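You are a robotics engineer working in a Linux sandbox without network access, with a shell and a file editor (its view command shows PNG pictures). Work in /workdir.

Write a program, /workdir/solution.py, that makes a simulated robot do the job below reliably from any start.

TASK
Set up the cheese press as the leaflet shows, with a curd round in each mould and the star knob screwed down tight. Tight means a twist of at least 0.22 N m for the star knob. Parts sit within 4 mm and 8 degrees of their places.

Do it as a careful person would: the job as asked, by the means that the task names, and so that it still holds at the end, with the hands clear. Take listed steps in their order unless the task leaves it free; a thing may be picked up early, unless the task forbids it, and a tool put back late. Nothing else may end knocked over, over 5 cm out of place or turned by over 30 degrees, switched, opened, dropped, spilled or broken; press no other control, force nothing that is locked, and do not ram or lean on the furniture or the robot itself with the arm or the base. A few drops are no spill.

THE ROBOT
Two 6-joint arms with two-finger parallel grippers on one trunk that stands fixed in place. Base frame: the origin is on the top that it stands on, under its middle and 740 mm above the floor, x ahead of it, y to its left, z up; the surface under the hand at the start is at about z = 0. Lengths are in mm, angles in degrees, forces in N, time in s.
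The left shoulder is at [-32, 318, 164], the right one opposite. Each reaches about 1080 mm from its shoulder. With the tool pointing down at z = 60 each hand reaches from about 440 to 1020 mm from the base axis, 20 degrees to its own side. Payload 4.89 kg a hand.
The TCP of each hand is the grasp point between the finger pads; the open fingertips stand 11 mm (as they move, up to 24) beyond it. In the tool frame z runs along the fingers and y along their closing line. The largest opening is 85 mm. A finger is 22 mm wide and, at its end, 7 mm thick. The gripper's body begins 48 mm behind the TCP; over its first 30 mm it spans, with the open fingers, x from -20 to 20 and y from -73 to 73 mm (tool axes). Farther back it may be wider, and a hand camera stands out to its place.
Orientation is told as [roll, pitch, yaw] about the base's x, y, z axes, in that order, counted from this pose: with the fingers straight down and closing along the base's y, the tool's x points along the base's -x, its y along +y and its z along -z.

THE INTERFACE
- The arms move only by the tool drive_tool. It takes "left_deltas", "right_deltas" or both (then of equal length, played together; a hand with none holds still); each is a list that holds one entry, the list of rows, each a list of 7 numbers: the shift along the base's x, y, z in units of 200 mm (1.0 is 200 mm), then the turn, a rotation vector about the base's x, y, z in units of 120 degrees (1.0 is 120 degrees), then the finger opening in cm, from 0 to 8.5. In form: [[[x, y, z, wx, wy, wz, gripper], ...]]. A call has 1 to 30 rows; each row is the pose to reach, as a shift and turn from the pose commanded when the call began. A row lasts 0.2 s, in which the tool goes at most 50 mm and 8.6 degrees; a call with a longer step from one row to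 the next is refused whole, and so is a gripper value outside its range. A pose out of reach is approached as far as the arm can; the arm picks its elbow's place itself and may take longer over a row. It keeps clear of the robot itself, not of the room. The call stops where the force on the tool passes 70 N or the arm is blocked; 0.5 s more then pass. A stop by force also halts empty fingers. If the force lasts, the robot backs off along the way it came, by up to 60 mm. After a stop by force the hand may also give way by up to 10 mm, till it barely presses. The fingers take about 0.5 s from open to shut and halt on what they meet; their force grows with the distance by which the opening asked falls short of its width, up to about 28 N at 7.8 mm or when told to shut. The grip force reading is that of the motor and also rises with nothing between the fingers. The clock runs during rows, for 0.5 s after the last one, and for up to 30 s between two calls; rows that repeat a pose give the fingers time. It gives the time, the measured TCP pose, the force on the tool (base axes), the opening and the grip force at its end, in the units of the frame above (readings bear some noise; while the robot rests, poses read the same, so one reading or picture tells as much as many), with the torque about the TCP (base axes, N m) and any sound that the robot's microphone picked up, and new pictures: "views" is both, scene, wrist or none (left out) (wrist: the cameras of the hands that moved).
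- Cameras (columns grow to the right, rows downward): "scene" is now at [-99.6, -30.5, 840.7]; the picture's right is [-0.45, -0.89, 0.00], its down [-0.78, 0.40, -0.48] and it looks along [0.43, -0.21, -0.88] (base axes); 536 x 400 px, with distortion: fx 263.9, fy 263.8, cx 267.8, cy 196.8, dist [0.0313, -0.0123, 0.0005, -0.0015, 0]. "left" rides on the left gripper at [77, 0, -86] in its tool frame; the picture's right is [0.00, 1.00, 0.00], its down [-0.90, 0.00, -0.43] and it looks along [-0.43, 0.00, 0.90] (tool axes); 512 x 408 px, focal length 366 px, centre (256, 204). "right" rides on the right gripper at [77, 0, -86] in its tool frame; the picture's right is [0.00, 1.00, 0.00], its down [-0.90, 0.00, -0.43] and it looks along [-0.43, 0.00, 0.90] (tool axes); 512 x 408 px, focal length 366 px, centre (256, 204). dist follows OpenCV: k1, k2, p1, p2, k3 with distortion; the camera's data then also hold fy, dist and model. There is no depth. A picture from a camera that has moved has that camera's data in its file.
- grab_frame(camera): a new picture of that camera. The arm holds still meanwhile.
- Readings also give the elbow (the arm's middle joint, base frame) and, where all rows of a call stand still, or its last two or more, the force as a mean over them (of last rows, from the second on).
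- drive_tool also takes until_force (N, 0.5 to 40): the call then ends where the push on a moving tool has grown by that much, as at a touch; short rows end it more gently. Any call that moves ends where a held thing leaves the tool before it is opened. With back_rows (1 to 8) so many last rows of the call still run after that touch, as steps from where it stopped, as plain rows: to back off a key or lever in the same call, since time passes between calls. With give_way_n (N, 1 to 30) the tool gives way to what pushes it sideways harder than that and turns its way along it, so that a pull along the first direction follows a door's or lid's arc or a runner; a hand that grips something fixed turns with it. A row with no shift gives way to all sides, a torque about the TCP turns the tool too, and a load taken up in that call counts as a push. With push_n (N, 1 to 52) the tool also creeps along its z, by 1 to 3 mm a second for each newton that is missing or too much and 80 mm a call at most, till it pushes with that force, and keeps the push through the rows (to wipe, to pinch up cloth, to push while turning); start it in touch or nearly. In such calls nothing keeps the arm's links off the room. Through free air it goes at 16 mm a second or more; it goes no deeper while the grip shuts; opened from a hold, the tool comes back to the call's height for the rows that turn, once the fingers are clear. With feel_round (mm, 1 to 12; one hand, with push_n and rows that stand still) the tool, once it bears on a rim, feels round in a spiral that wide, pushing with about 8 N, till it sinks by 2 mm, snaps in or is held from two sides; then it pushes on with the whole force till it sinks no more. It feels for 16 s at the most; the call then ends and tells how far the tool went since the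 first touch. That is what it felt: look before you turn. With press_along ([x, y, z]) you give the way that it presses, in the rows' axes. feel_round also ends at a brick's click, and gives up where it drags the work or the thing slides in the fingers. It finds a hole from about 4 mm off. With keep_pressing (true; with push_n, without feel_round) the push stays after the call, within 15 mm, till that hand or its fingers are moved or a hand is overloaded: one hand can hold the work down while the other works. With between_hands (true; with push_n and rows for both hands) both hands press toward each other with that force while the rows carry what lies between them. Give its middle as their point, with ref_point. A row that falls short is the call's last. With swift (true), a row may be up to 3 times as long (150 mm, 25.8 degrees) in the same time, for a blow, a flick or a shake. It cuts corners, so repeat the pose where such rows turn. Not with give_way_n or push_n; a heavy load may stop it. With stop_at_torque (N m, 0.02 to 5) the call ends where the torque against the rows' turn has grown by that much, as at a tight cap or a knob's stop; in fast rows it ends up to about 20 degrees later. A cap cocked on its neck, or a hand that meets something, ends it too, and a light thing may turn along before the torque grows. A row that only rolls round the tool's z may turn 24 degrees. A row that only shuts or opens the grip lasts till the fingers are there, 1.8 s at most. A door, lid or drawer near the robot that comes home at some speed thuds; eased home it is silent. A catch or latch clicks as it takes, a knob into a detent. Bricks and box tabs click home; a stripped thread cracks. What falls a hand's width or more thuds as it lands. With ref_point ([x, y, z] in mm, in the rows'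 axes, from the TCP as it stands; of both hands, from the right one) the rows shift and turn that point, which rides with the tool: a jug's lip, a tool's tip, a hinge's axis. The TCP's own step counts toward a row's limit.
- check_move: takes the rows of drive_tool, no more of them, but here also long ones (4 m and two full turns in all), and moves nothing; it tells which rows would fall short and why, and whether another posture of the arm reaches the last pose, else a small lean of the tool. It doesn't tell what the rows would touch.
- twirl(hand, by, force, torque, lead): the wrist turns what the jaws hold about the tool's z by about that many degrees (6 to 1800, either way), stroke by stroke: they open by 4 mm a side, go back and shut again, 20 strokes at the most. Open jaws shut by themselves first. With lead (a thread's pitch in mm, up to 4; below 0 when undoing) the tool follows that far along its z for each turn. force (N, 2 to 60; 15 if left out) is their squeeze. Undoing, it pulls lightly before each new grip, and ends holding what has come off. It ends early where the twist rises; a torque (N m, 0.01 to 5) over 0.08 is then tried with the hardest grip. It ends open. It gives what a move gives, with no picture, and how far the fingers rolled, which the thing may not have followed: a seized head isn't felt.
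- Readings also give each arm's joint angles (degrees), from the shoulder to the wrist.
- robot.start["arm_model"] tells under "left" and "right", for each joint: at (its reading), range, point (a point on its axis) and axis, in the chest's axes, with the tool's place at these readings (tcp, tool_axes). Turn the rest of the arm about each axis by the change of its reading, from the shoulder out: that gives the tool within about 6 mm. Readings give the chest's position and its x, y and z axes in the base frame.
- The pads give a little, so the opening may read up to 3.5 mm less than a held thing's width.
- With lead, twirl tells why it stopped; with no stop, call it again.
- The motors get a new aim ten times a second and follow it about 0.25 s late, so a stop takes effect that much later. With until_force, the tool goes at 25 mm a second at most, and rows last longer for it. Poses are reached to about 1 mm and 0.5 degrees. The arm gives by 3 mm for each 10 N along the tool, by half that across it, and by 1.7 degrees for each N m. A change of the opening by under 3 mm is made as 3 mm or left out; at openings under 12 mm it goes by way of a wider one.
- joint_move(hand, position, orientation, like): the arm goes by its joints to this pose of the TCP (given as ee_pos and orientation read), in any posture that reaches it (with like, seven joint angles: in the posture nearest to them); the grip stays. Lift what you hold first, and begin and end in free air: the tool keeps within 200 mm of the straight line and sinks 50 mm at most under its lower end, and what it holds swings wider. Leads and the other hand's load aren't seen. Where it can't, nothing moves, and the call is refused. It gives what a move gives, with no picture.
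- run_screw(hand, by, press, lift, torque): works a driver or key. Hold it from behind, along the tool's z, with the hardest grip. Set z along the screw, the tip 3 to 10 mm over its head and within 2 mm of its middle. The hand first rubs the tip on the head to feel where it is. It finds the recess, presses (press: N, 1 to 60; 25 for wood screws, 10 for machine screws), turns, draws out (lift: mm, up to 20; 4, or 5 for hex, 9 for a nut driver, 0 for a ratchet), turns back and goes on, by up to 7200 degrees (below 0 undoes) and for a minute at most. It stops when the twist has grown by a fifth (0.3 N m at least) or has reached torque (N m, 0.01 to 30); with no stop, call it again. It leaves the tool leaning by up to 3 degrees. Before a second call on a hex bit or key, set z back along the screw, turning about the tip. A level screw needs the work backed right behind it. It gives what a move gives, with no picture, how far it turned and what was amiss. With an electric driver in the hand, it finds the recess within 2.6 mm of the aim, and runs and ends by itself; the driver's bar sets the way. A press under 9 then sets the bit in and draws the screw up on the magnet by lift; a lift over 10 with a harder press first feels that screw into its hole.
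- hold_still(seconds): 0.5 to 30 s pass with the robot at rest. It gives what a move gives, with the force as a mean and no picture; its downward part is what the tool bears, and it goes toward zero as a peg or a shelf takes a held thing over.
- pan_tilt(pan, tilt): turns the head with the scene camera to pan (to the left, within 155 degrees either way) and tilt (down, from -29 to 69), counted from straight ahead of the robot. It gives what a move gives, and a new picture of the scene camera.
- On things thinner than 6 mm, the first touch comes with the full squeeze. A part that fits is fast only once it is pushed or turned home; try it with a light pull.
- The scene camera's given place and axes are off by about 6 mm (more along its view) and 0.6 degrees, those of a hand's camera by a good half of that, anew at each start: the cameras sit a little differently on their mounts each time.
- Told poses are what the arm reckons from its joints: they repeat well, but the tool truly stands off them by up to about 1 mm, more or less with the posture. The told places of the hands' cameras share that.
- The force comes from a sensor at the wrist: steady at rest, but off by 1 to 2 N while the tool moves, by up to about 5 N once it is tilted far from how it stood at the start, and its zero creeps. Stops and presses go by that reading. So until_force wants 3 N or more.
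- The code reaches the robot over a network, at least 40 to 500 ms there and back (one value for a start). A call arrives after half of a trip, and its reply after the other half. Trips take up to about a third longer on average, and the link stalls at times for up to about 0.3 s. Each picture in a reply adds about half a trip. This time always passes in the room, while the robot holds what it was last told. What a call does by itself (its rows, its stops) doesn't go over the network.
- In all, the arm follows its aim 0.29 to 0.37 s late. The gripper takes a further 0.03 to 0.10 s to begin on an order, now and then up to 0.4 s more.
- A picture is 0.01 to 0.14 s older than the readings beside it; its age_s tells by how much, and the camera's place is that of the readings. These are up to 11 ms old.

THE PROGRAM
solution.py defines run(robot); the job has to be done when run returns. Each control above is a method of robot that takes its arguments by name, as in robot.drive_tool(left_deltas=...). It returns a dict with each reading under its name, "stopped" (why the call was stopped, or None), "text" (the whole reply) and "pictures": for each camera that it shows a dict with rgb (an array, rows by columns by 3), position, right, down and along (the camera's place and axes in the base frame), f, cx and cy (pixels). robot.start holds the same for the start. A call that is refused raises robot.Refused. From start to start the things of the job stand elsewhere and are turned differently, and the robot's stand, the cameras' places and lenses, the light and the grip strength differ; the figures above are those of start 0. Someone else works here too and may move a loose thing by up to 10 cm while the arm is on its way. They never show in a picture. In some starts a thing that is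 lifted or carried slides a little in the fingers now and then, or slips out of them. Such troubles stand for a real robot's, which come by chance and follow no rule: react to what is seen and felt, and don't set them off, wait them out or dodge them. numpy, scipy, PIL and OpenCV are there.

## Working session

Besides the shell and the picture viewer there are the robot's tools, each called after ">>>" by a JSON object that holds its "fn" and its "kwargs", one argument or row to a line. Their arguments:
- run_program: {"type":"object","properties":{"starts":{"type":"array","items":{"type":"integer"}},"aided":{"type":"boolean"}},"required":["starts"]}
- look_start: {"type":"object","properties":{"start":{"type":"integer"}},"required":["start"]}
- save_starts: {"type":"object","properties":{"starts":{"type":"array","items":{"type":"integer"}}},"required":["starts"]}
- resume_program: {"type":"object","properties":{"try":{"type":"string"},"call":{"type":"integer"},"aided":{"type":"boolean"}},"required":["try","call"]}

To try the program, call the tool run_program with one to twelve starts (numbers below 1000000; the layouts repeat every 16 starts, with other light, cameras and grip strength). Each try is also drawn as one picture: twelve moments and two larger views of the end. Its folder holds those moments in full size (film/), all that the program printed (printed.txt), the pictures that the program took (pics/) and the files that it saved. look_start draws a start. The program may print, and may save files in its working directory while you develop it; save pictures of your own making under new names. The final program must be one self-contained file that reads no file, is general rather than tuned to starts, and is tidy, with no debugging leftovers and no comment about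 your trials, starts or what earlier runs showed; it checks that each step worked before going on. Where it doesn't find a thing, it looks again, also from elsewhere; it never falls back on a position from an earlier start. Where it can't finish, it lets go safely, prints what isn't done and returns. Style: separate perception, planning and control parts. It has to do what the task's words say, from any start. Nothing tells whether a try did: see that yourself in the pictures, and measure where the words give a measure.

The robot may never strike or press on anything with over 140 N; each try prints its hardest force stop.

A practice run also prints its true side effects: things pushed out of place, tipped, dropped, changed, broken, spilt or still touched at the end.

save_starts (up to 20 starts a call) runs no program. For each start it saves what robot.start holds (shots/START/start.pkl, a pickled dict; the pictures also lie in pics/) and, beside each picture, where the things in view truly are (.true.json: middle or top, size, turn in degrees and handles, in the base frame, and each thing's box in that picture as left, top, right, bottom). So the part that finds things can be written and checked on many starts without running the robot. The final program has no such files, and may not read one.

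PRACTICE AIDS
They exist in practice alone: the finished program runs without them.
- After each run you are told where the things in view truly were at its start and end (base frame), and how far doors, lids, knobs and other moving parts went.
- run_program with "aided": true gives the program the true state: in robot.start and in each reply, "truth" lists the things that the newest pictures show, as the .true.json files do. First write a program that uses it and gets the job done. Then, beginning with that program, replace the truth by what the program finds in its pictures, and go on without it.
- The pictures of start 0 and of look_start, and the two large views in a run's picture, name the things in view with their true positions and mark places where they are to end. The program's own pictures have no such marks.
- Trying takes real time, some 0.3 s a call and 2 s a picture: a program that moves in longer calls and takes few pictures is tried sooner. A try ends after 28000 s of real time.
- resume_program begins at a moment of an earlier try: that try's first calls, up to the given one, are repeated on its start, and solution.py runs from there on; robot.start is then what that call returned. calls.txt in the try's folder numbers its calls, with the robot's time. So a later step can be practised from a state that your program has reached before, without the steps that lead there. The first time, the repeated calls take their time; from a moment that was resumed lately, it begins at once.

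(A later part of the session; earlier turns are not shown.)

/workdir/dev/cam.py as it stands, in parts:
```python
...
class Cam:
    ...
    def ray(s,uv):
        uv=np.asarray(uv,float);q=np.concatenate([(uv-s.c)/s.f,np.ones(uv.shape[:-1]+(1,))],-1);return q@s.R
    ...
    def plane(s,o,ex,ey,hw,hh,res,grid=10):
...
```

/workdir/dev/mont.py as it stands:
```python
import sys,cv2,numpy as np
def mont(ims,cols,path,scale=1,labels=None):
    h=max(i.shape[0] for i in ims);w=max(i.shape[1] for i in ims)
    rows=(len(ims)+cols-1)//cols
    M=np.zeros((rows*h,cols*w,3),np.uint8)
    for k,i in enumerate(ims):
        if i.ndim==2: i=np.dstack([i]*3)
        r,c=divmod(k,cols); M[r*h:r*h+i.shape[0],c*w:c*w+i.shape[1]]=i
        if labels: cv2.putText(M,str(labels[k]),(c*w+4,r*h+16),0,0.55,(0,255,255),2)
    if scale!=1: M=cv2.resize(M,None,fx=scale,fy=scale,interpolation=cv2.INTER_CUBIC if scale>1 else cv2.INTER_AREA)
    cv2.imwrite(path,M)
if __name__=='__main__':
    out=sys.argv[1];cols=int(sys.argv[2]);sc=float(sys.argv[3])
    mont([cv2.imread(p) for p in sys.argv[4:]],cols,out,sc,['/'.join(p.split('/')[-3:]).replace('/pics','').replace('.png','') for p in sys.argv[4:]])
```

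View /workdir/view/a.png

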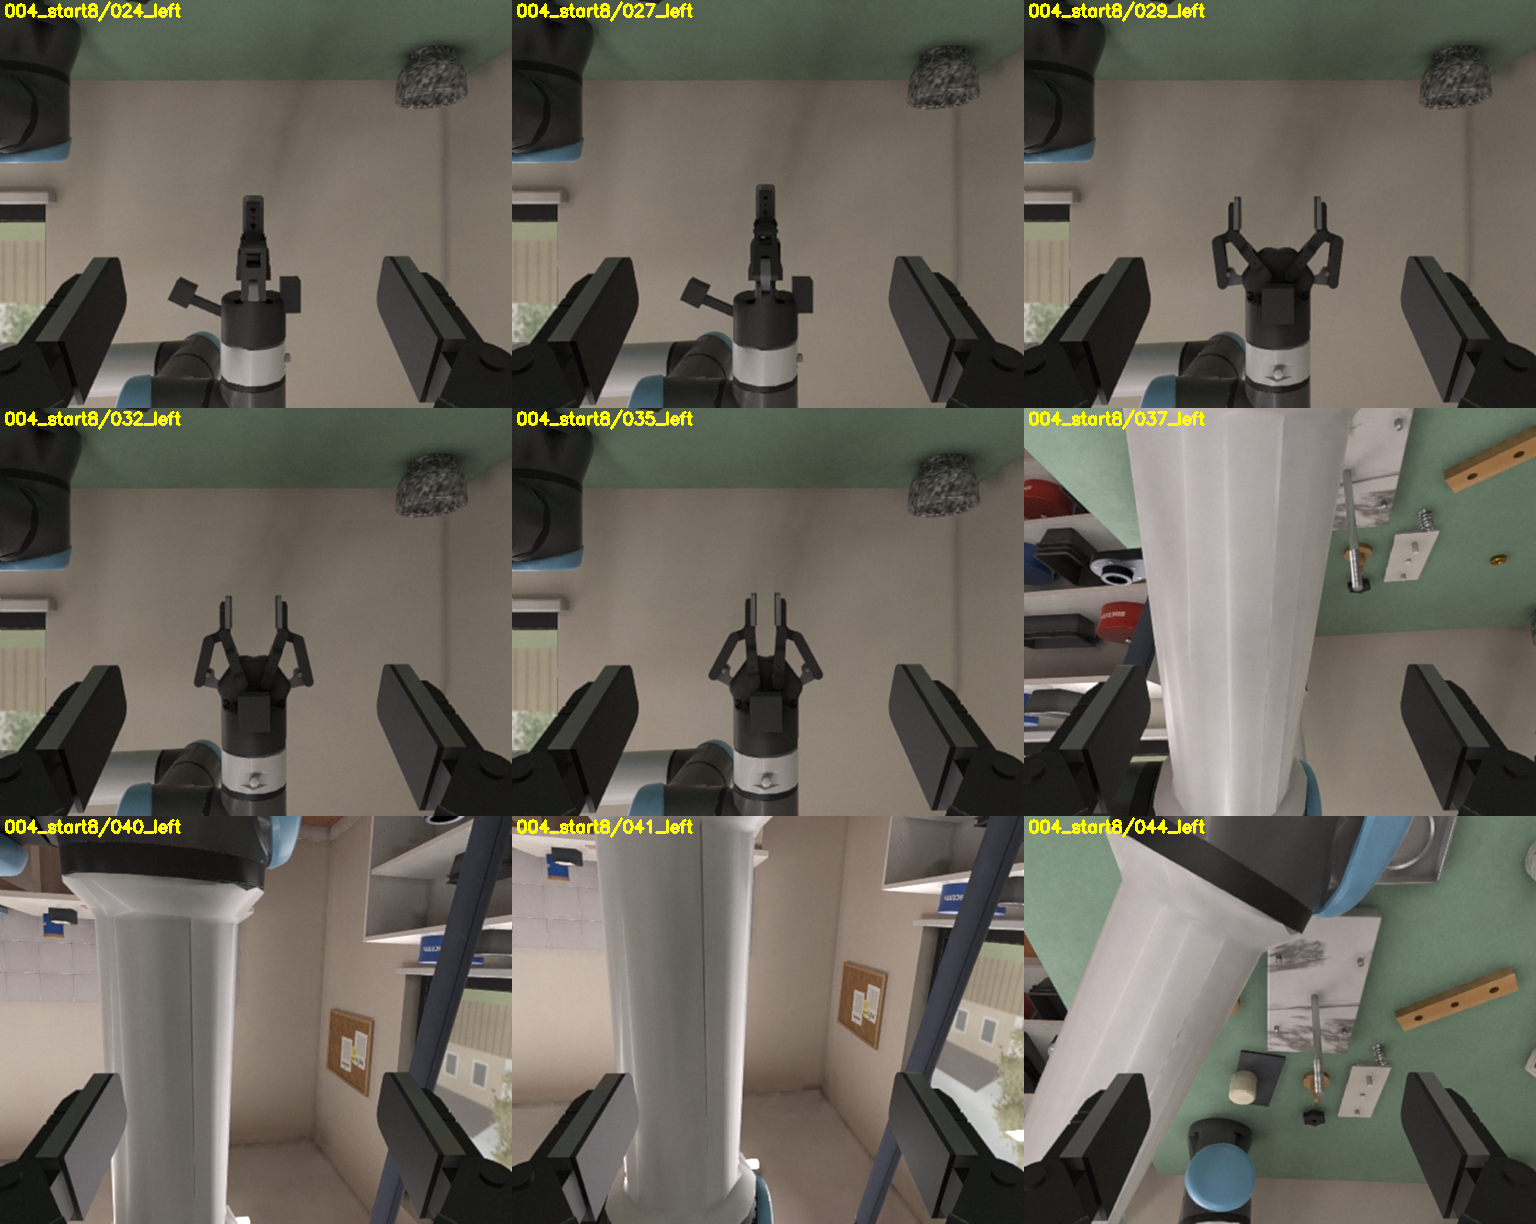

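```bash
cd /workdir; python3 - <<'E'
import sys;sys.path.insert(0,'/workdir/dev')
from cam import *;from mont import mont
C=lambda n:Cam(f'/workdir/runs/004_start8/pics/{n}.png')
f=lambda n:C(n).plane([420,-250,360],[1,0,0],[0,0,1],110,100,2.8,10)
mont([f(n) for n in ['024_left','027_left','029_left','032_left','035_left']],3,'/workdir/view/a.png')
E
```

```text
(no output)
```

View /workdir/view/a.png

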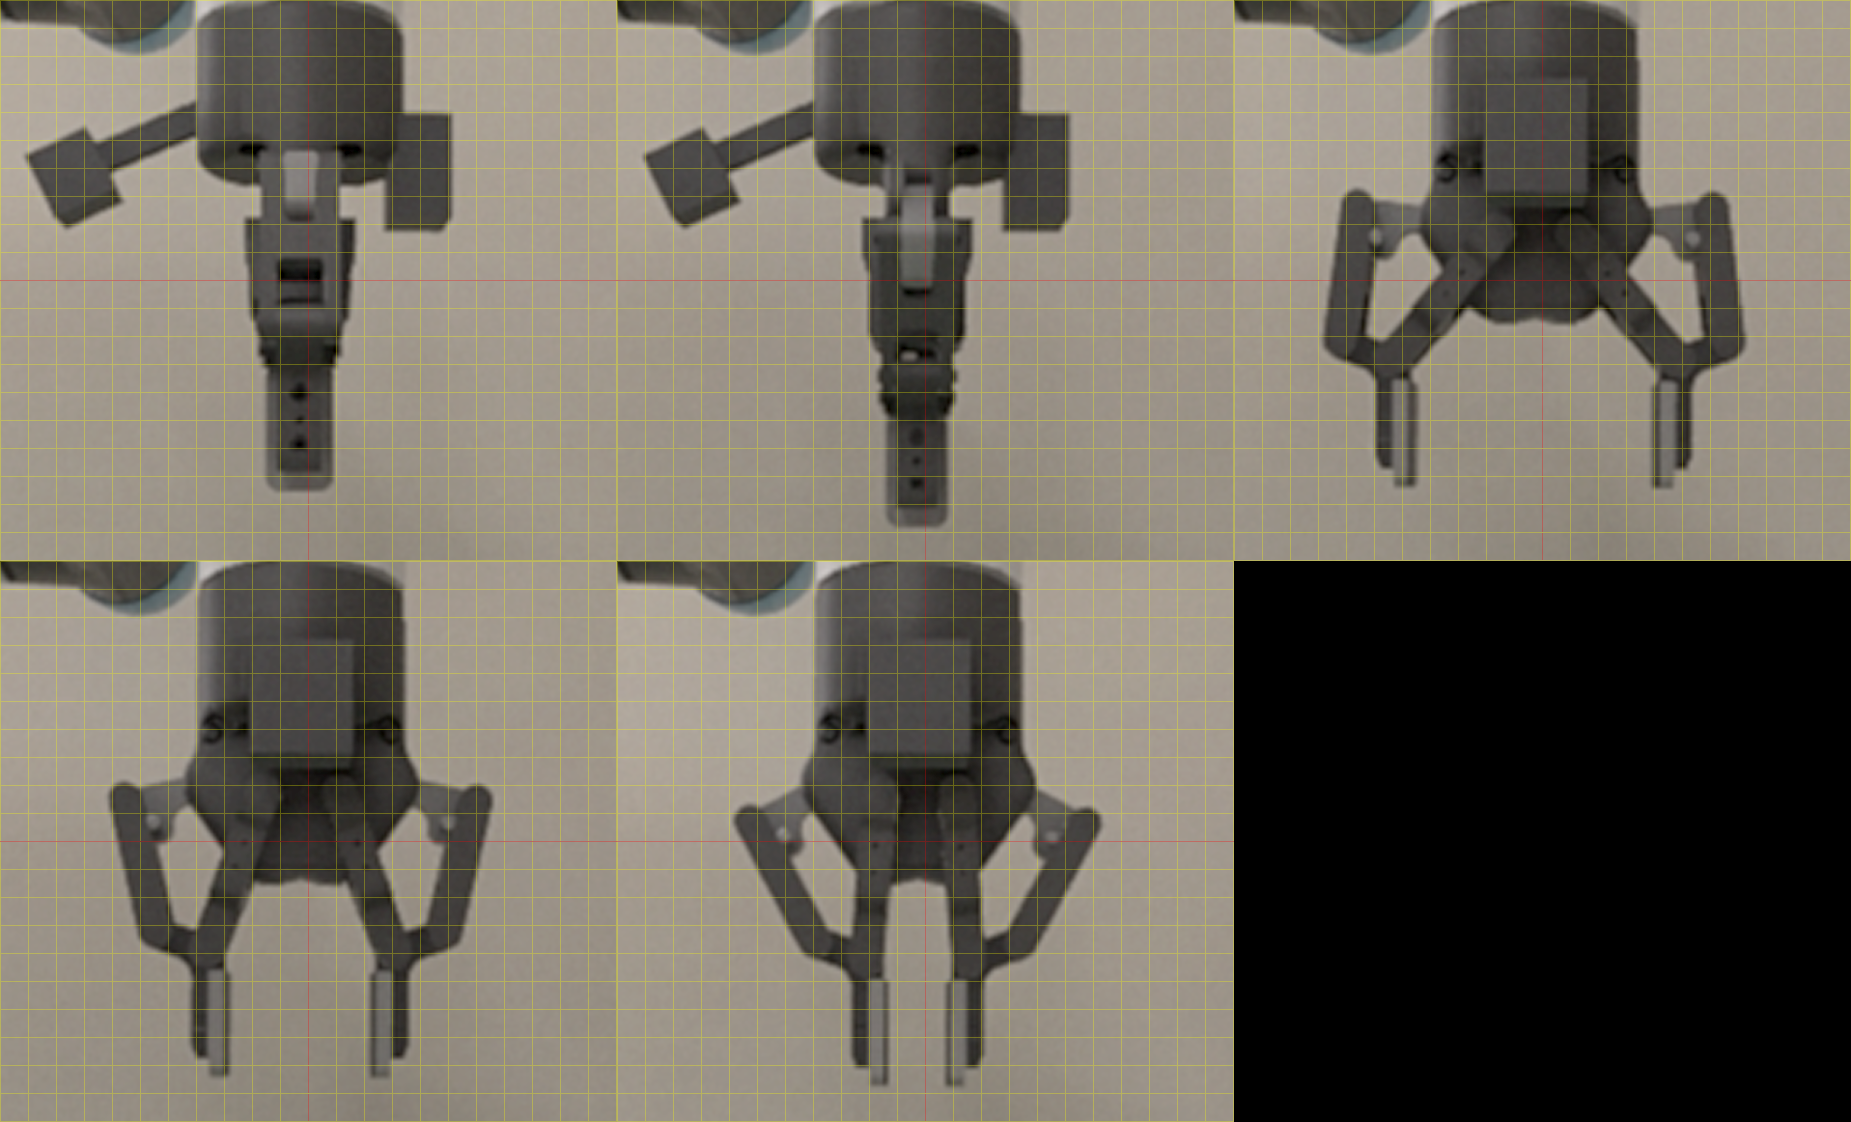

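```bash
cd /workdir
cat > dev/src/20_kin.py <<'E'
# =============================================================================
# PLANNING: arm kinematics and clearances
# =============================================================================

FOOT = {"left": np.array([60.0, 420.0, 164.0]), "right": np.array([60.0, -420.0, 164.0])}
SIDE = {"left": -1.0, "right": 1.0}
UPPER_ARM, FOREARM, WRIST_ASIDE, WRIST_AHEAD, WRIST_TO_TCP = 425.0, 392.0, 134.0, 100.0, 242.1
JOINT_LOW = np.array([-167.0, -92.0, 8.0, -63.0, 15.0, -172.0])
JOINT_HIGH = np.array([167.0, 109.0, 162.5, 270.0, 165.0, 172.0])


def arm_skeleton(hand, joints):
    """Joint centres, link directions and the tool pose for rows of six joint angles."""
    q = np.radians(np.atleast_2d(joints))
    side = SIDE[hand]
    cos, sin = np.cos(q[:, :1] * side), np.sin(q[:, :1] * side)
    ahead = np.hstack([cos, sin, 0 * cos])
    aside = side * np.hstack([-sin, cos, 0 * cos])
    lean, bend = q[:, 1:2], q[:, 1:2] + q[:, 2:3]
    pitch = bend - q[:, 3:4]
    elbow = FOOT[hand] + UPPER_ARM * (ahead * np.sin(lean) + UP * np.cos(lean))
    wrist = elbow + FOREARM * (ahead * np.sin(bend) + UP * np.cos(bend))
    out = ahead * np.cos(pitch) - UP * np.sin(pitch)
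    back = ahead * np.sin(pitch) + UP * np.cos(pitch)
    z = aside * np.cos(q[:, 4:5]) - back * np.sin(q[:, 4:5])
    roll = side * q[:, 5:6]
    x = -out * np.cos(roll) - np.cross(z, out) * np.sin(roll)
    knuckle = wrist + WRIST_ASIDE * aside + WRIST_AHEAD * out
    tool = np.tile(np.eye(4), (len(q), 1, 1))
    tool[:, :3, :] = np.stack([x, np.cross(z, x), z, knuckle + WRIST_TO_TCP * z], axis=-1)
    return SimpleNamespace(aside=aside, elbow=elbow, wrist=wrist, out=out, knuckle=knuckle, tool=tool)


def tool_poses(hand, joints):
    return arm_skeleton(hand, joints).tool


def joint_angles(hand, tools):
    """Elbow-up joint angles for tool poses; rows of NaN where a pose is out of reach."""
    tools = np.reshape(tools, (-1, 4, 4))
    side = SIDE[hand]
    x, z = tools[:, :3, 0], tools[:, :3, 2]
    knuckle = tools[:, :3, 3] - WRIST_TO_TCP * z - FOOT[hand]
    with np.errstate(invalid="ignore", divide="ignore"):
        heading = np.arctan2(knuckle[:, 1], knuckle[:, 0])
        heading -= side * np.arcsin(WRIST_ASIDE / np.hypot(knuckle[:, 0], knuckle[:, 1]))
        ahead = np.stack([np.cos(heading), np.sin(heading), 0 * heading], axis=1)
        aside = side * np.cross(UP, ahead)
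        swing = np.arccos(np.clip(dot(z, aside), -1, 1))
        pitch = np.arctan2(-dot(z, ahead), -z[:, 2])
        out = ahead * np.cos(pitch)[:, None] - UP * np.sin(pitch)[:, None]
        wrist = knuckle - WRIST_AHEAD * out
        reach, height = dot(wrist, ahead), wrist[:, 2]
        elbow = np.arccos((reach ** 2 + height ** 2 - UPPER_ARM ** 2 - FOREARM ** 2) / (2 * UPPER_ARM * FOREARM))
        lean = np.arctan2(reach, height) - np.arctan2(FOREARM * np.sin(elbow), UPPER_ARM + FOREARM * np.cos(elbow))
        roll = np.arctan2(-dot(x, np.cross(z, out)), -dot(x, out))
        q = np.degrees(np.stack([side * heading, lean, elbow, lean + elbow - pitch, swing, side * roll], axis=1))
        q[:, 0] = wrapped(q[:, 0])
        q[~((q >= JOINT_LOW) & (q <= JOINT_HIGH)).all(axis=1)] = np.nan
    return q


# Capsules (one end, other end, radius): the camera mast, and the hand in tool axes.
MAST = np.array([
    [0, 0, 0, 0, 0, 150, 62],
    [0, 0, 200, -160, 0, 800, 35],
], float)
HAND_CAPSULES = np.array([
    [0, 0, -262, 0, 0, -110, 42],
    [0, -52, -70, 0, 52, -70, 24],
    [0, -52, -35, 0, 52, -35, 22],
    [0, -43, 5, 0, 43, 5, 16],
    [35, 0, -116, 81, 0, -99, 21],
    [-42, 0, -110, -42, 0, -92, 22],
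], float)


def arm_capsules(hand, joints):
    """Both ends (rows, 13, 3) and the radii of an arm's capsules: seven links, then the hand."""
    s = arm_skeleton(hand, joints)
    foot = np.broadcast_to(FOOT[hand], s.elbow.shape)
    links = [
        (foot - 140 * UP, foot + 20 * UP, 66),
        (foot + 38 * s.aside, foot + 158 * s.aside, 61),
        (foot + 138 * s.aside, s.elbow + 138 * s.aside, 52),
        (s.elbow + 27 * s.aside, s.elbow + 150 * s.aside, 58),
        (s.elbow + 7 * s.aside, s.wrist + 7 * s.aside, 40),
        (s.wrist - 13 * s.aside, s.wrist + 127 * s.aside, 41),
        (s.knuckle - 110 * s.out, s.knuckle + 10 * s.out, 41),
    ]
    ends = [np.concatenate([np.stack([link[k] for link in links], axis=1),
                            moved(s.tool[:, None], HAND_CAPSULES[:, 3 * k:3 * k + 3])], axis=1) for k in (0, 1)]
    return ends[0], ends[1], np.r_[[link[2] for link in links], HAND_CAPSULES[:, 6]]


def segment_gaps(a0, a1, b0, b1):
    """Shortest distances between two sets of line segments."""
    u, v, w = a1 - a0, b1 - b0, a0 - b0
    uu, uv, vv, uw, vw = dot(u, u) + 1e-9, dot(u, v), dot(v, v) + 1e-9, dot(u, w), dot(v, w)
    s = np.clip((uv * vw - vv * uw) / (uu * vv - uv ** 2 + 1e-6), 0, 1)
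    t = np.clip((uv * s + vw) / vv, 0, 1)
    s = np.clip((uv * t - uw) / uu, 0, 1)
    return np.linalg.norm(w + s[..., None] * u - t[..., None] * v, axis=-1)


def capsule_gaps(first, second):
    """Per row, the least gap between any capsule of the first set and any of the second."""
    (a0, a1, ra), (b0, b1, rb) = first, second
    gaps = segment_gaps(a0[..., :, None, :], a1[..., :, None, :], b0[..., None, :, :], b1[..., None, :, :])
    return (gaps - ra[:, None] - rb[None, :]).min(axis=(-2, -1))


def some(capsules, which):
    return capsules[0][..., which, :], capsules[1][..., which, :], capsules[2][which]


def body_gaps(hand, joints, other_joints=None):
    """Per row, the arm's least gap to itself, the mast and the other arm (only its foot, if no angles are given)."""
    own = arm_capsules(hand, joints)
    if other_joints is None:
        other = some(arm_capsules(OTHER[hand], np.zeros(6)), slice(0, 1))
    else:
        other = arm_capsules(OTHER[hand], other_joints)
    moving = some(own, slice(1, None))
    return np.min([capsule_gaps(some(own, slice(6, None)), some(own, slice(0, 3))),
                   capsule_gaps(some(own, slice(7, None)), some(own, slice(4, 5))),
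                   capsule_gaps(moving, (MAST[:, :3], MAST[:, 3:6], MAST[:, 6])),
                   capsule_gaps(moving, other)], axis=0)
E
cat > dev/src/00_head.py <<'E'
"""Sets up the cheese press as its leaflet shows."""
from types import SimpleNamespace

import cv2
import numpy as np
from scipy import ndimage
from scipy.spatial.transform import Rotation

HANDS = ("left", "right")
OTHER = {"left": "right", "right": "left"}
UP = np.array([0.0, 0.0, 1.0])


# =============================================================================
# GEOMETRY: poses are 4 x 4 matrices in the base frame, in mm
# =============================================================================

def dot(a, b):
    return np.einsum("...i,...i->...", a, b)


def unit(v):
    return v / np.linalg.norm(v, axis=-1, keepdims=True)


def wrapped(degrees, period=360.0):
    return (degrees + period / 2) % period - period / 2


def shift(x=0.0, y=0.0, z=0.0):
    pose = np.eye(4)
    pose[:3, 3] = x, y, z
    return pose


def turn(x=0.0, y=0.0, z=0.0):
    """A turn by a rotation vector given in degrees."""
    pose = np.eye(4)
    pose[:3, :3] = cv2.Rodrigues(np.radians([x, y, z], dtype=float))[0]
    return pose


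def turn_between(start, end):
    """The rotation vector, in degrees and base axes, that takes one pose's axes to another's."""
    return Rotation.from_matrix(end[..., :3, :3] @ np.swapaxes(start[..., :3, :3], -1, -2)).as_rotvec(degrees=True)


def moved(pose, points):
    return np.einsum("...ij,...j->...i", pose[..., :3, :3], points) + pose[..., :3, 3]


def inverse(pose):
    result = np.zeros_like(pose)
    result[..., :3, :3] = np.swapaxes(pose[..., :3, :3], -1, -2)
    result[..., :3, 3] = -np.einsum("...ij,...j->...i", result[..., :3, :3], pose[..., :3, 3])
    result[..., 3, 3] = 1.0
    return result


def standing(x, y, z=0.0, yaw=0.0):
    return shift(x, y, z) @ turn(z=yaw)


def yaw_of(pose):
    return np.degrees(np.arctan2(pose[1, 0], pose[0, 0]))


def tilt_of(pose):
    return np.degrees(np.arccos(np.clip(pose[2, 2], -1, 1)))


def pointing_down(yaw=0.0, tilt=0.0):
    """Tool axes with the camera facing along yaw; a tilt about the closing line raises the camera."""
    return turn(z=yaw) @ turn(y=tilt) @ np.diag([-1.0, 1.0, -1.0, 1.0])
E
cat > dev/xctl.py <<'E'
def read_pose(o,h):
    T=shift(*o[h+'_ee_pos']);T[:3,:3]=Rotation.from_euler('xyz',o[h+'_orientation'],degrees=True).as_matrix()@np.diag([-1.,1,-1]);return T
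def read_q(o,h): return np.delete(np.array(o[h+'_joint angles'],float),2)
def mkrows(T0,Ts,g):
    return [[float(v) for v in np.r_[(T[:3,3]-T0[:3,3])/200,turn_between(T0,T)/120,g/10]] for T in Ts]
class X:
    def __init__(s,robot):
        s.r=robot;s.o=robot.start;s.cmd={h:read_pose(s.o,h) for h in HANDS};s.g={h:85. for h in HANDS}
    def T(s,h): return read_pose(s.o,h)
    def q(s,h): return read_q(s.o,h)
    def play(s,h,Ts,g=None,**kw):
        if g is not None: s.g[h]=g
        views=kw.pop('views',None)
        while len(Ts):
            n=min(len(Ts),30)
            while np.sum(np.linalg.norm(turn_between(np.array([s.cmd[h]]+list(Ts[:n-1])),np.array(Ts[:n])),axis=1))>170: n-=1
            k=dict(kw)
            if views and n==len(Ts): k['views']=views
            s.o=s.r.drive_tool(**{h+'_deltas':[mkrows(s.cmd[h],Ts[:n],s.g[h])]},**k)
            s.cmd[h]=Ts[n-1];Ts=Ts[n:]
            e=np.linalg.norm(s.T(h)[:3,3]-s.cmd[h][:3,3])
            if s.o['stopped'] or e>4:
                print('  stop:',s.o['stopped'],round(e,1));s.cmd[h]=s.T(h);break
        return s.o
    def line(s,h,T,g=None,step=45,hold=0,**kw):
        T0=s.cmd[h];d=T[:3,3]-T0[:3,3];w=turn_between(T0,T)
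        n=int(max(1,np.ceil(np.linalg.norm(d)/step),np.ceil(np.linalg.norm(w)/8)))
        Ts=[]
        for k in range(1,n+1):
            A=turn(*(w*k/n))@T0;A[:3,3]=T0[:3,3]+d*k/n;Ts.append(A)
        return s.play(h,Ts+[T]*hold,g,**kw)
    def joints(s,h,q,g=None,**kw):
        q0=s.q(h);Q=q0+np.linspace(0,1,400)[:,None]*(q-q0);Ts=tool_poses(h,Q)
        print('  gap',body_gaps(h,Q[::8],s.q(OTHER[h])).min().round())
        c=np.maximum(np.linalg.norm(np.diff(Ts[:,:3,3],axis=0),axis=1)/44,np.linalg.norm(turn_between(Ts[:-1],Ts[1:]),axis=1)/7.6);c=np.r_[0,np.cumsum(c)]
        n=int(np.ceil(c[-1]));idx=np.minimum(np.searchsorted(c,np.linspace(0,c[-1],n+1)[1:]-1e-9),399)
        return s.play(h,list(Ts[idx]),g,**kw)
    def to(s,h,T,g=None,**kw):
        q=joint_angles(h,T)[0];assert np.isfinite(q).all(),('unreachable',T[:3,3])
        return s.joints(h,q,g,**kw)
    def pr(s,h,tag=''):
        o=s.o;print(tag,'t',o['time_s'],o[h+'_ee_pos'],o[h+'_orientation'],'F',o[h+'_wrist_force'],'T',o[h+'_wrist_torque'],'w',o[h+'_grip_width'],o[h+'_grasp_force'],o['stopped'] or '')
def P(x,y,z,yaw=0,tilt=0): return shift(x,y,z)@pointing_down(yaw,tilt)
E
cat > dev/x.sh <<'E'
#!/bin/bash
# usage: x.sh < body ; builds an experiment solution
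cd /workdir; cat dev/src/00_head.py dev/src/20_kin.py dev/xctl.py - > solution.py
E
chmod +x dev/x.sh
dev/x.sh <<'E'
import re,json
def run(robot):
    x=X(robot)
    x.line('left',shift(z=80)@x.T('left'));x.line('right',shift(z=80)@x.T('right'))
    x.to('right',P(400,-520,380,-20))
    x.to('left',P(200,100,380,-135,-10),views='wrist')
    x.to('left',P(200,60,300,-170,-30),views='wrist')
    x.to('left',P(300,0,480,180,-40),views='wrist')
    x.to('left',P(400,300,400,0,0))
    x.to('left',P(350,520,400,20,0))
    x.to('right',P(200,-100,380,135,0))
    x.to('right',P(40,-190,330,95,-25),views='wrist')
    x.to('right',P(0,-190,150,90,-20),views='wrist')
    x.to('right',P(0,-190,330,90,0))
E
python3 - <<'E'
import sys;sys.path.insert(0,'/workdir')
from solution import *
rng=np.random.default_rng(0)
for h in HANDS:
    q=rng.uniform([-90,-30,30,60,40,-170],[90,60,150,140,140,170],(1000,6));q2=joint_angles(h,tool_poses(h,q));ok=np.isfinite(q2[:,0]);print(ok.mean(),np.median(abs(q-q2)[ok].max(1)),(abs(q-q2)[ok].max(1)>.01).mean())
for h,T in [('left',P(200,100,380,-135,-10)),('left',P(200,60,300,-170,-30)),('left',P(300,0,480,180,-40)),('right',P(40,-190,330,95,-25)),('right',P(0,-190,150,90,-20)),('right',P(0,-190,330,90,0)),('right',P(200,-100,380,135,0))]:
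    q=joint_angles(h,T);print(q.round(),body_gaps(h,q))
E
```

```text
0.995 2.842170943040401e-14 0.01507537688442211
0.994 2.842170943040401e-14 0.011066398390342052
[[ 36. -25. 104.  78.  80. -99.]] [78.17996556]
[[  34.  -11.  106.   73.   70. -140.]] [75.35339216]
[[  33.   16.   51.   32.   69. -153.]] [75.295941]
[[nan nan nan nan nan nan]] [nan]
[[ 55. -70. 154. 100.  79. -34.]] [-0.48838511]
[[ 70. -42. 118.  76.  90. -20.]] [79.64467204]
[[ 44. -23. 103.  80.  90. -91.]] [79.64467204]
```

```bash
cd /workdir; dev/x.sh <<'E'
def run(robot):
    x=X(robot)
    x.line('left',shift(z=80)@x.T('left'));x.line('right',shift(z=80)@x.T('right'))
    x.to('right',P(400,-520,380,-20))
    x.to('left',P(200,100,380,-135,-10),views='wrist')
    x.to('left',P(200,60,300,-170,-30),views='wrist')
    x.to('left',P(300,0,480,180,-40),views='wrist')
    x.to('left',P(400,300,400,0,0))
    x.to('left',P(350,520,400,20,0))
    x.to('right',P(200,-100,380,135,0))
    x.to('right',P(0,-190,330,90,0),views='wrist')
    x.to('right',P(0,-150,150,90,-10),views='wrist')
    x.to('right',P(0,-190,330,90,0))
E
```

```text
(no output)
```

>>> {"fn": "run_program", "kwargs": {
  "starts": [8]
}}

```text
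start 8: the program ran to its end; ended at 37 s after 13 calls; force stops 0; side effects: none; picture: runs/005_start8/film.png
truly, at the start (base frame, mm): drip pan middle [248.0, 253.0, 12.0], turned 4.0 degrees; cheese mould middle [238.0, 366.0, 28.0], turned 82.0 degrees; curd round middle [125.0, -177.0, 29.0], turned -91.0 degrees; wooden follower middle [102.0, 14.0, 26.0], turned -83.0 degrees; cheese mould middle [467.0, 245.0, 28.0], turned -91.0 degrees; curd round middle [105.0, 95.0, 23.0], turned 159.0 degrees; wooden follower middle [260.0, -179.0, 26.0], turned -89.0 degrees; press bar middle [436.0, 36.0, 8.0], turned -145.0 degrees; press spring middle [357.0, -85.0, 15.0], turned 29.0 degrees; thrust washer middle [525.0, -255.0, 5.0], turned 8.0 degrees; star knob middle [268.0, -306.0, 11.0], turned -139.0 degrees; leaflet middle [672.0, 103.0, 133.0], turned -78.0 degrees; mortar middle [769.0, -545.0, 45.0], turned -20.0 degrees; drying board middle [354.0, -220.0, 14.0], turned -90.0 degrees
truly, at the end (base frame, mm): drip pan middle [248.0, 253.0, 12.0], turned 4.0 degrees; curd round middle [125.0, -177.0, 29.0], turned -91.0 degrees; wooden follower middle [102.0, 14.0, 26.0], turned -83.0 degrees; cheese mould middle [467.0, 245.0, 28.0], turned -91.0 degrees; curd round middle [105.0, 95.0, 23.0], turned 159.0 degrees; wooden follower middle [260.0, -179.0, 26.0], turned -89.0 degrees; press bar middle [436.0, 36.0, 8.0], turned -145.0 degrees; press spring middle [357.0, -85.0, 15.0], turned 29.0 degrees; thrust washer middle [525.0, -255.0, 5.0], turned 8.0 degrees; star knob middle [268.0, -306.0, 11.0], turned -139.0 degrees; cheese slate middle [147.0, -193.0, 3.0], turned -100.0 degrees
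  gap 80.0
  gap 78.0
  gap 75.0
  gap 75.0
  gap 75.0
  gap 80.0
  gap 80.0
  gap 80.0
  gap 66.0
  gap 66.0
```

```bash
cd /workdir; python3 dev/mont.py view/a.png 3 1 $(ls runs/005_start8/pics/*.png | grep -v 000_); ls runs/005_start8/pics/*.png
```

```text
runs/005_start8/pics/000_left.png
runs/005_start8/pics/000_right.png
runs/005_start8/pics/000_scene.png
runs/005_start8/pics/005_left.png
runs/005_start8/pics/006_left.png
runs/005_start8/pics/008_left.png
runs/005_start8/pics/015_right.png
runs/005_start8/pics/016_right.png
```

View /workdir/view/a.png

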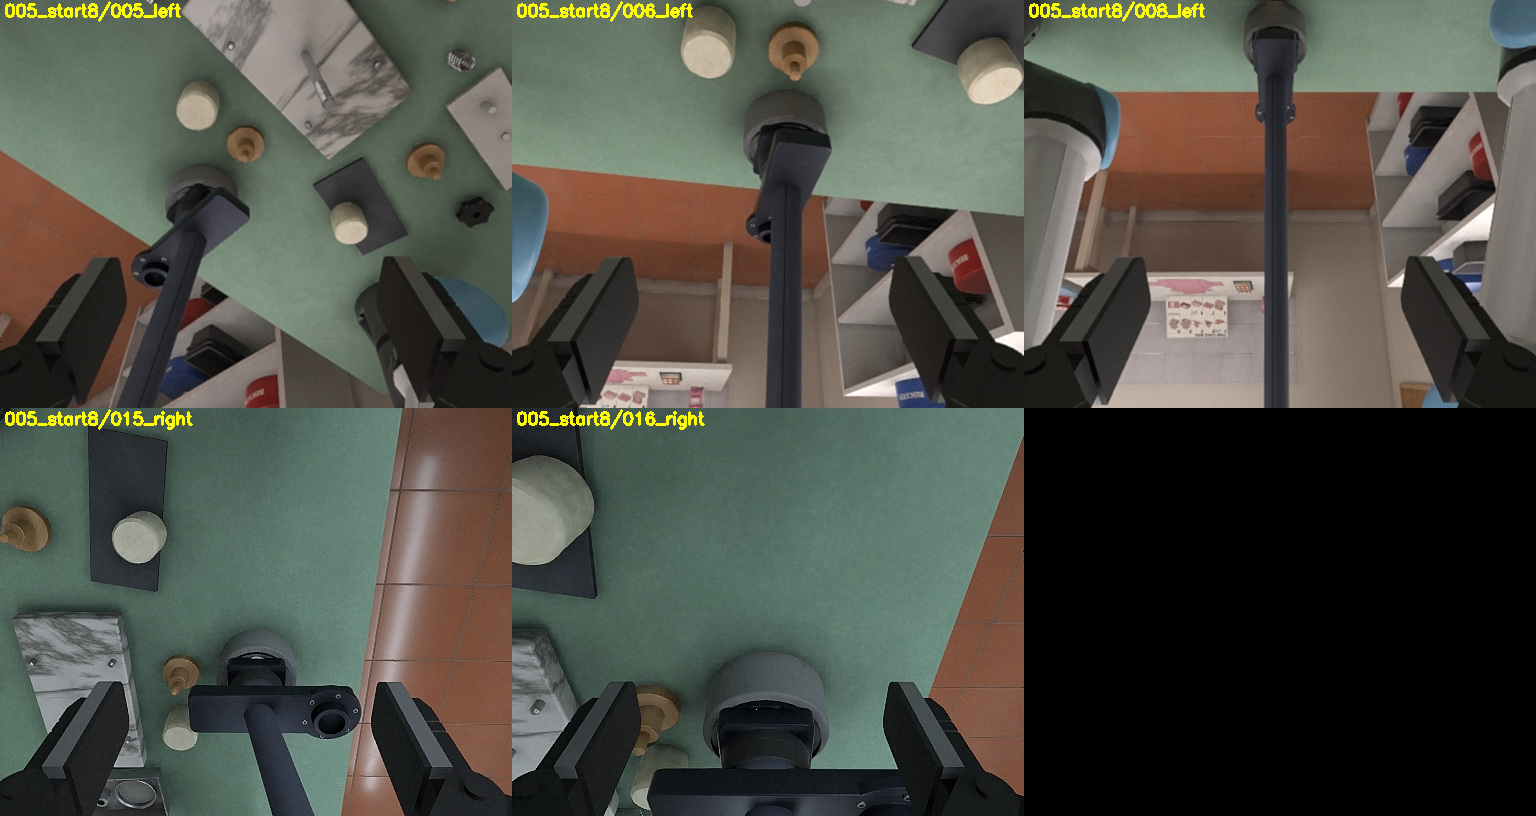

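```bash
cd /workdir; python3 - <<'E'
import sys;sys.path.insert(0,'/workdir/dev')
from cam import *;from mont import mont
C=lambda n:Cam(f'/workdir/runs/005_start8/pics/{n}.png')
def tri(obs):
    A=np.zeros((3,3));b=np.zeros(3)
    for n,uv in obs:
        c=C(n);r=c.ray(uv);r/=np.linalg.norm(r);M=np.eye(3)-np.outer(r,r);A+=M;b+=M@c.p
    return np.linalg.solve(A,b).round()
print('ring top',tri([('005_left',(155,272)),('015_right',(330,722-408))]))
print('pole foot',tri([('005_left',(196,237)),('015_right',(260,712-408)),('006_left',(785-512,188))]))
print('front corner R',tri([('005_left',(249,214)),('015_right',(189,697-408)),('006_left',(830-512,148))]))
print('front corner L',tri([('005_left',(220,193)),('015_right',(191,731-408)),('006_left',(783-512,137))]))
for n,uv in [('008_left',(1276-1024,400)),('008_left',(1276-1024,200)),('006_left',(785-512,400)),('005_left',(140,400)),('015_right',(293,400))]:
    c=C(n);r=c.ray(uv);print(n,(c.p+r*(0-c.p[1])/r[1]).round(),np.linalg.norm(r*(0-c.p[1])/r[1]).round())
import pickle
for s in range(0,16,2):
    d=pickle.load(open(f'/workdir/shots/{s}/start.pkl','rb'));p=d['pictures']['scene']['position'];print(d['head pan, tilt'],p,np.degrees(np.arctan2(-p[1],-p[0])).round(1),np.hypot(*p[:2]).round())
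E
```

```text
ring top [-78.  10. 111.]
pole foot [-2.  6. 98.]
front corner R [ 73. -17. 103.]
front corner L [ 74.  28. 103.]
008_left [427.   0. 498.] 12.0
008_left [424.   0. 503.] 10.0
006_left [-54.   0. 296.] 374.0
005_left [-48.   0. 284.] 392.0
015_right [-29.   0. 219.] 333.0
[-26.8, 61.5] [-99.6 -30.5 840.7] 17.0 104.0
[-29.8, 63.7] [-103.6  -32.2  838.2] 17.3 108.0
[-33.0, 63.2] [-105.1  -35.7  838.7] 18.8 111.0
[-57.8, 62.9] [-124.8  -55.8  839.1] 24.1 137.0
[0.1, 64.5] [-9.620e+01  1.000e-01  8.372e+02] -0.1 96.0
[-4.0, 68.2] [-101.4   -4.1  833.2] 2.3 101.0
[-11.0, 67.0] [-100.6  -11.5  834.6] 6.5 101.0
[-8.6, 64.4] [-96.6  -9.5 837.4] 5.6 97.0
```

```bash
cd /workdir; python3 - <<'E'
import sys,pickle;sys.path.insert(0,'/workdir/dev')
import numpy as np,cv2
from mont import mont
ims=[]
for s in range(16):
    d=pickle.load(open(f'/workdir/shots/{s}/start.pkl','rb'));p=d['pictures']['scene']
    X,Y=np.meshgrid(np.arange(1300,-500,-5.),np.arange(1150,-1150,-5.),indexing='ij')
    q=(np.stack([X,Y,0*X],-1)-p['position'])@np.array([p['right'],p['down'],p['along']]).T
    x=q[...,:2]/q[...,2:];r2=(x**2).sum(-1,keepdims=True);x=x*(1+p['dist'][0]*r2+p['dist'][1]*np.minimum(r2,3)**2)
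    uv=(x*p['f']+[p['cx'],p['cy']]).astype(np.float32);uv[q[...,2]<10]=-9
    im=cv2.remap(p['rgb'][...,::-1],uv[...,0],uv[...,1],1)
    for g in range(-1000,1300,500):
        cv2.line(im,(0,(1300-g)//5),(460,(1300-g)//5),(0,255,255));cv2.line(im,((1150-g)//5,0),((1150-g)//5,360),(0,255,255))
    for y in(420,-420):cv2.circle(im,((1150-y)//5,(1300-60)//5),14,(0,0,255))
    ims.append(im)
mont(ims,4,'/workdir/view/a.png',1,list(range(16)))
E
```

```text
(no output)
```

View /workdir/view/a.png

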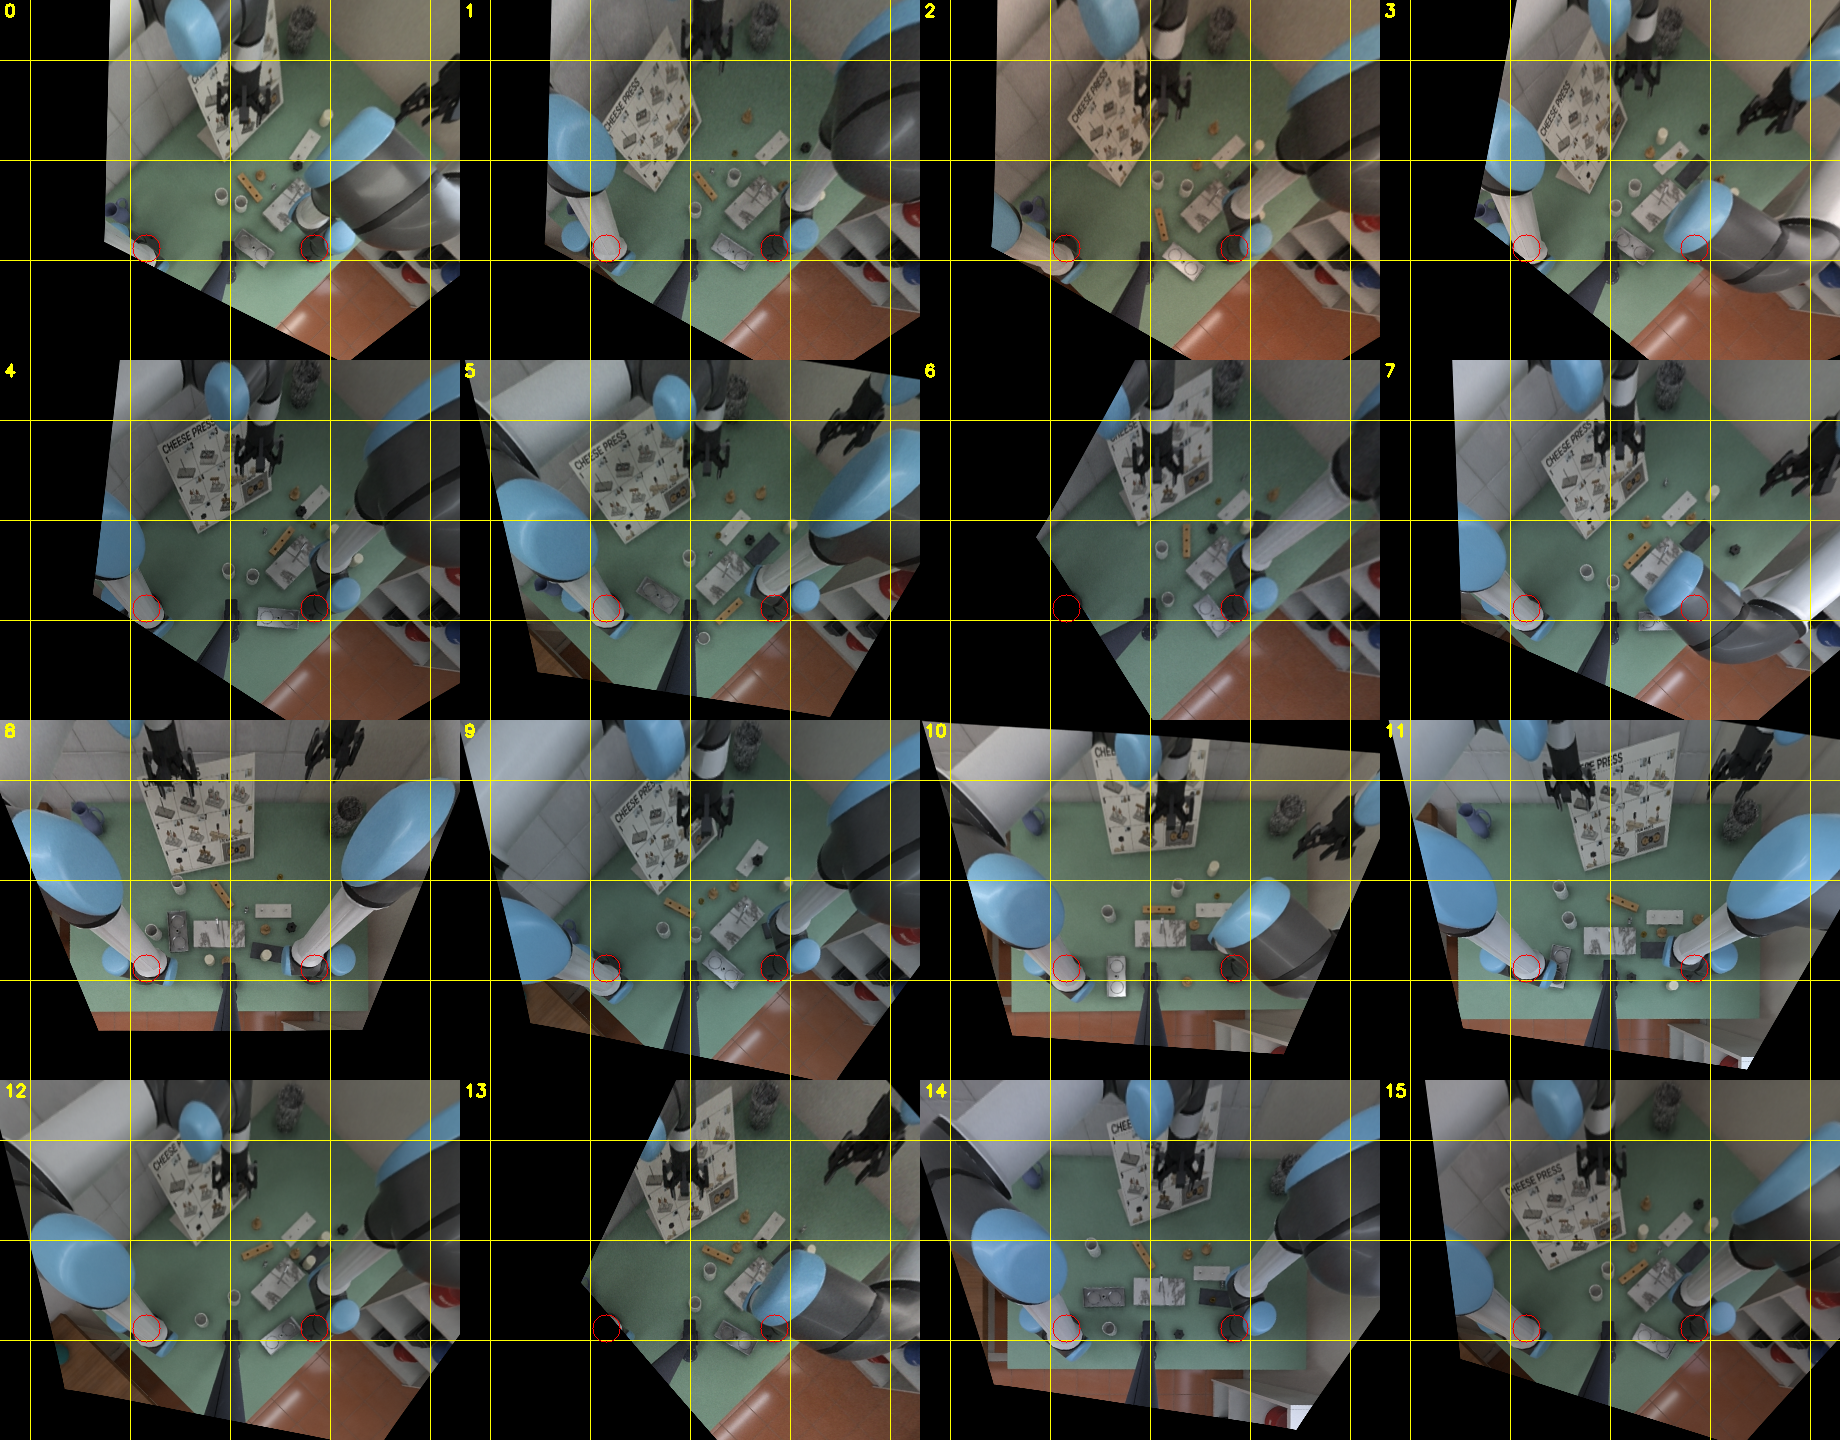

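```bash
cd /workdir
dev/x.sh <<'E'
def run(robot):
    x=X(robot);h='left'
    x.line('left',shift(z=60)@x.T('left'))
    c=np.array([248,253]);a=np.radians(4);e=c+98.75*np.array([np.cos(a),np.sin(a)])
    x.to(h,P(*e,120,94),g=14,views='wrist');x.pr(h)
    x.line(h,P(*e,50,94));x.pr(h)
    x.line(h,P(*e,31,94),until_force=5,step=4,views='wrist');x.pr(h)
    x.line(h,x.cmd[h],g=0,hold=2);x.pr(h,'closed')
    x.line(h,P(*e,41,94),step=5,hold=3,views='wrist');x.pr(h)
    x.line(h,P(*e,120,94),step=15,hold=3,views='both');x.pr(h)
    x.o=robot.hold_still(seconds=3);x.pr(h)
    print([t for t in robot.grab_frame(camera='scene')['truth'] if t['name']=='drip pan'])
    x.line(h,P(*e,240,94),step=45,hold=3,views='both');x.pr(h)
    x.line(h,P(*e,240,134),step=45,hold=3,views='both');x.pr(h)
    x.line(h,P(*e,240,94),step=45,hold=3,views='both');x.pr(h)
    print([t for t in x.o['truth'] if t['name']=='drip pan'])
    x.line(h,P(*e,55,94));x.pr(h)
    x.line(h,P(*e,31,94),until_force=8,step=4);x.pr(h)
    x.line(h,x.cmd[h],g=14,hold=2);x.pr(h,'open')
    x.line(h,P(*e,140,94));x.pr(h)
    # curd grip forces
    x.to(h,P(250,200,300,-90),g=70)
    x.to(h,P(105,95,250,-90))
    x.line(h,P(105,95,120,-90),views='wrist')
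    x.line(h,P(105,95,52,-90),step=20);x.pr(h)
    for g in (55,51,48,45):
        x.line(h,x.cmd[h],g=g,hold=3);x.pr(h,f'g{g}')
    x.line(h,P(105,95,100,-90),hold=3,views='wrist');x.pr(h,'lift')
    x.line(h,P(105,95,52,-90),step=20);x.pr(h)
    x.line(h,x.cmd[h],g=60,hold=3);x.pr(h)
    x.line(h,P(105,95,120,-90),views='wrist')
E
```

```text
(no output)
```

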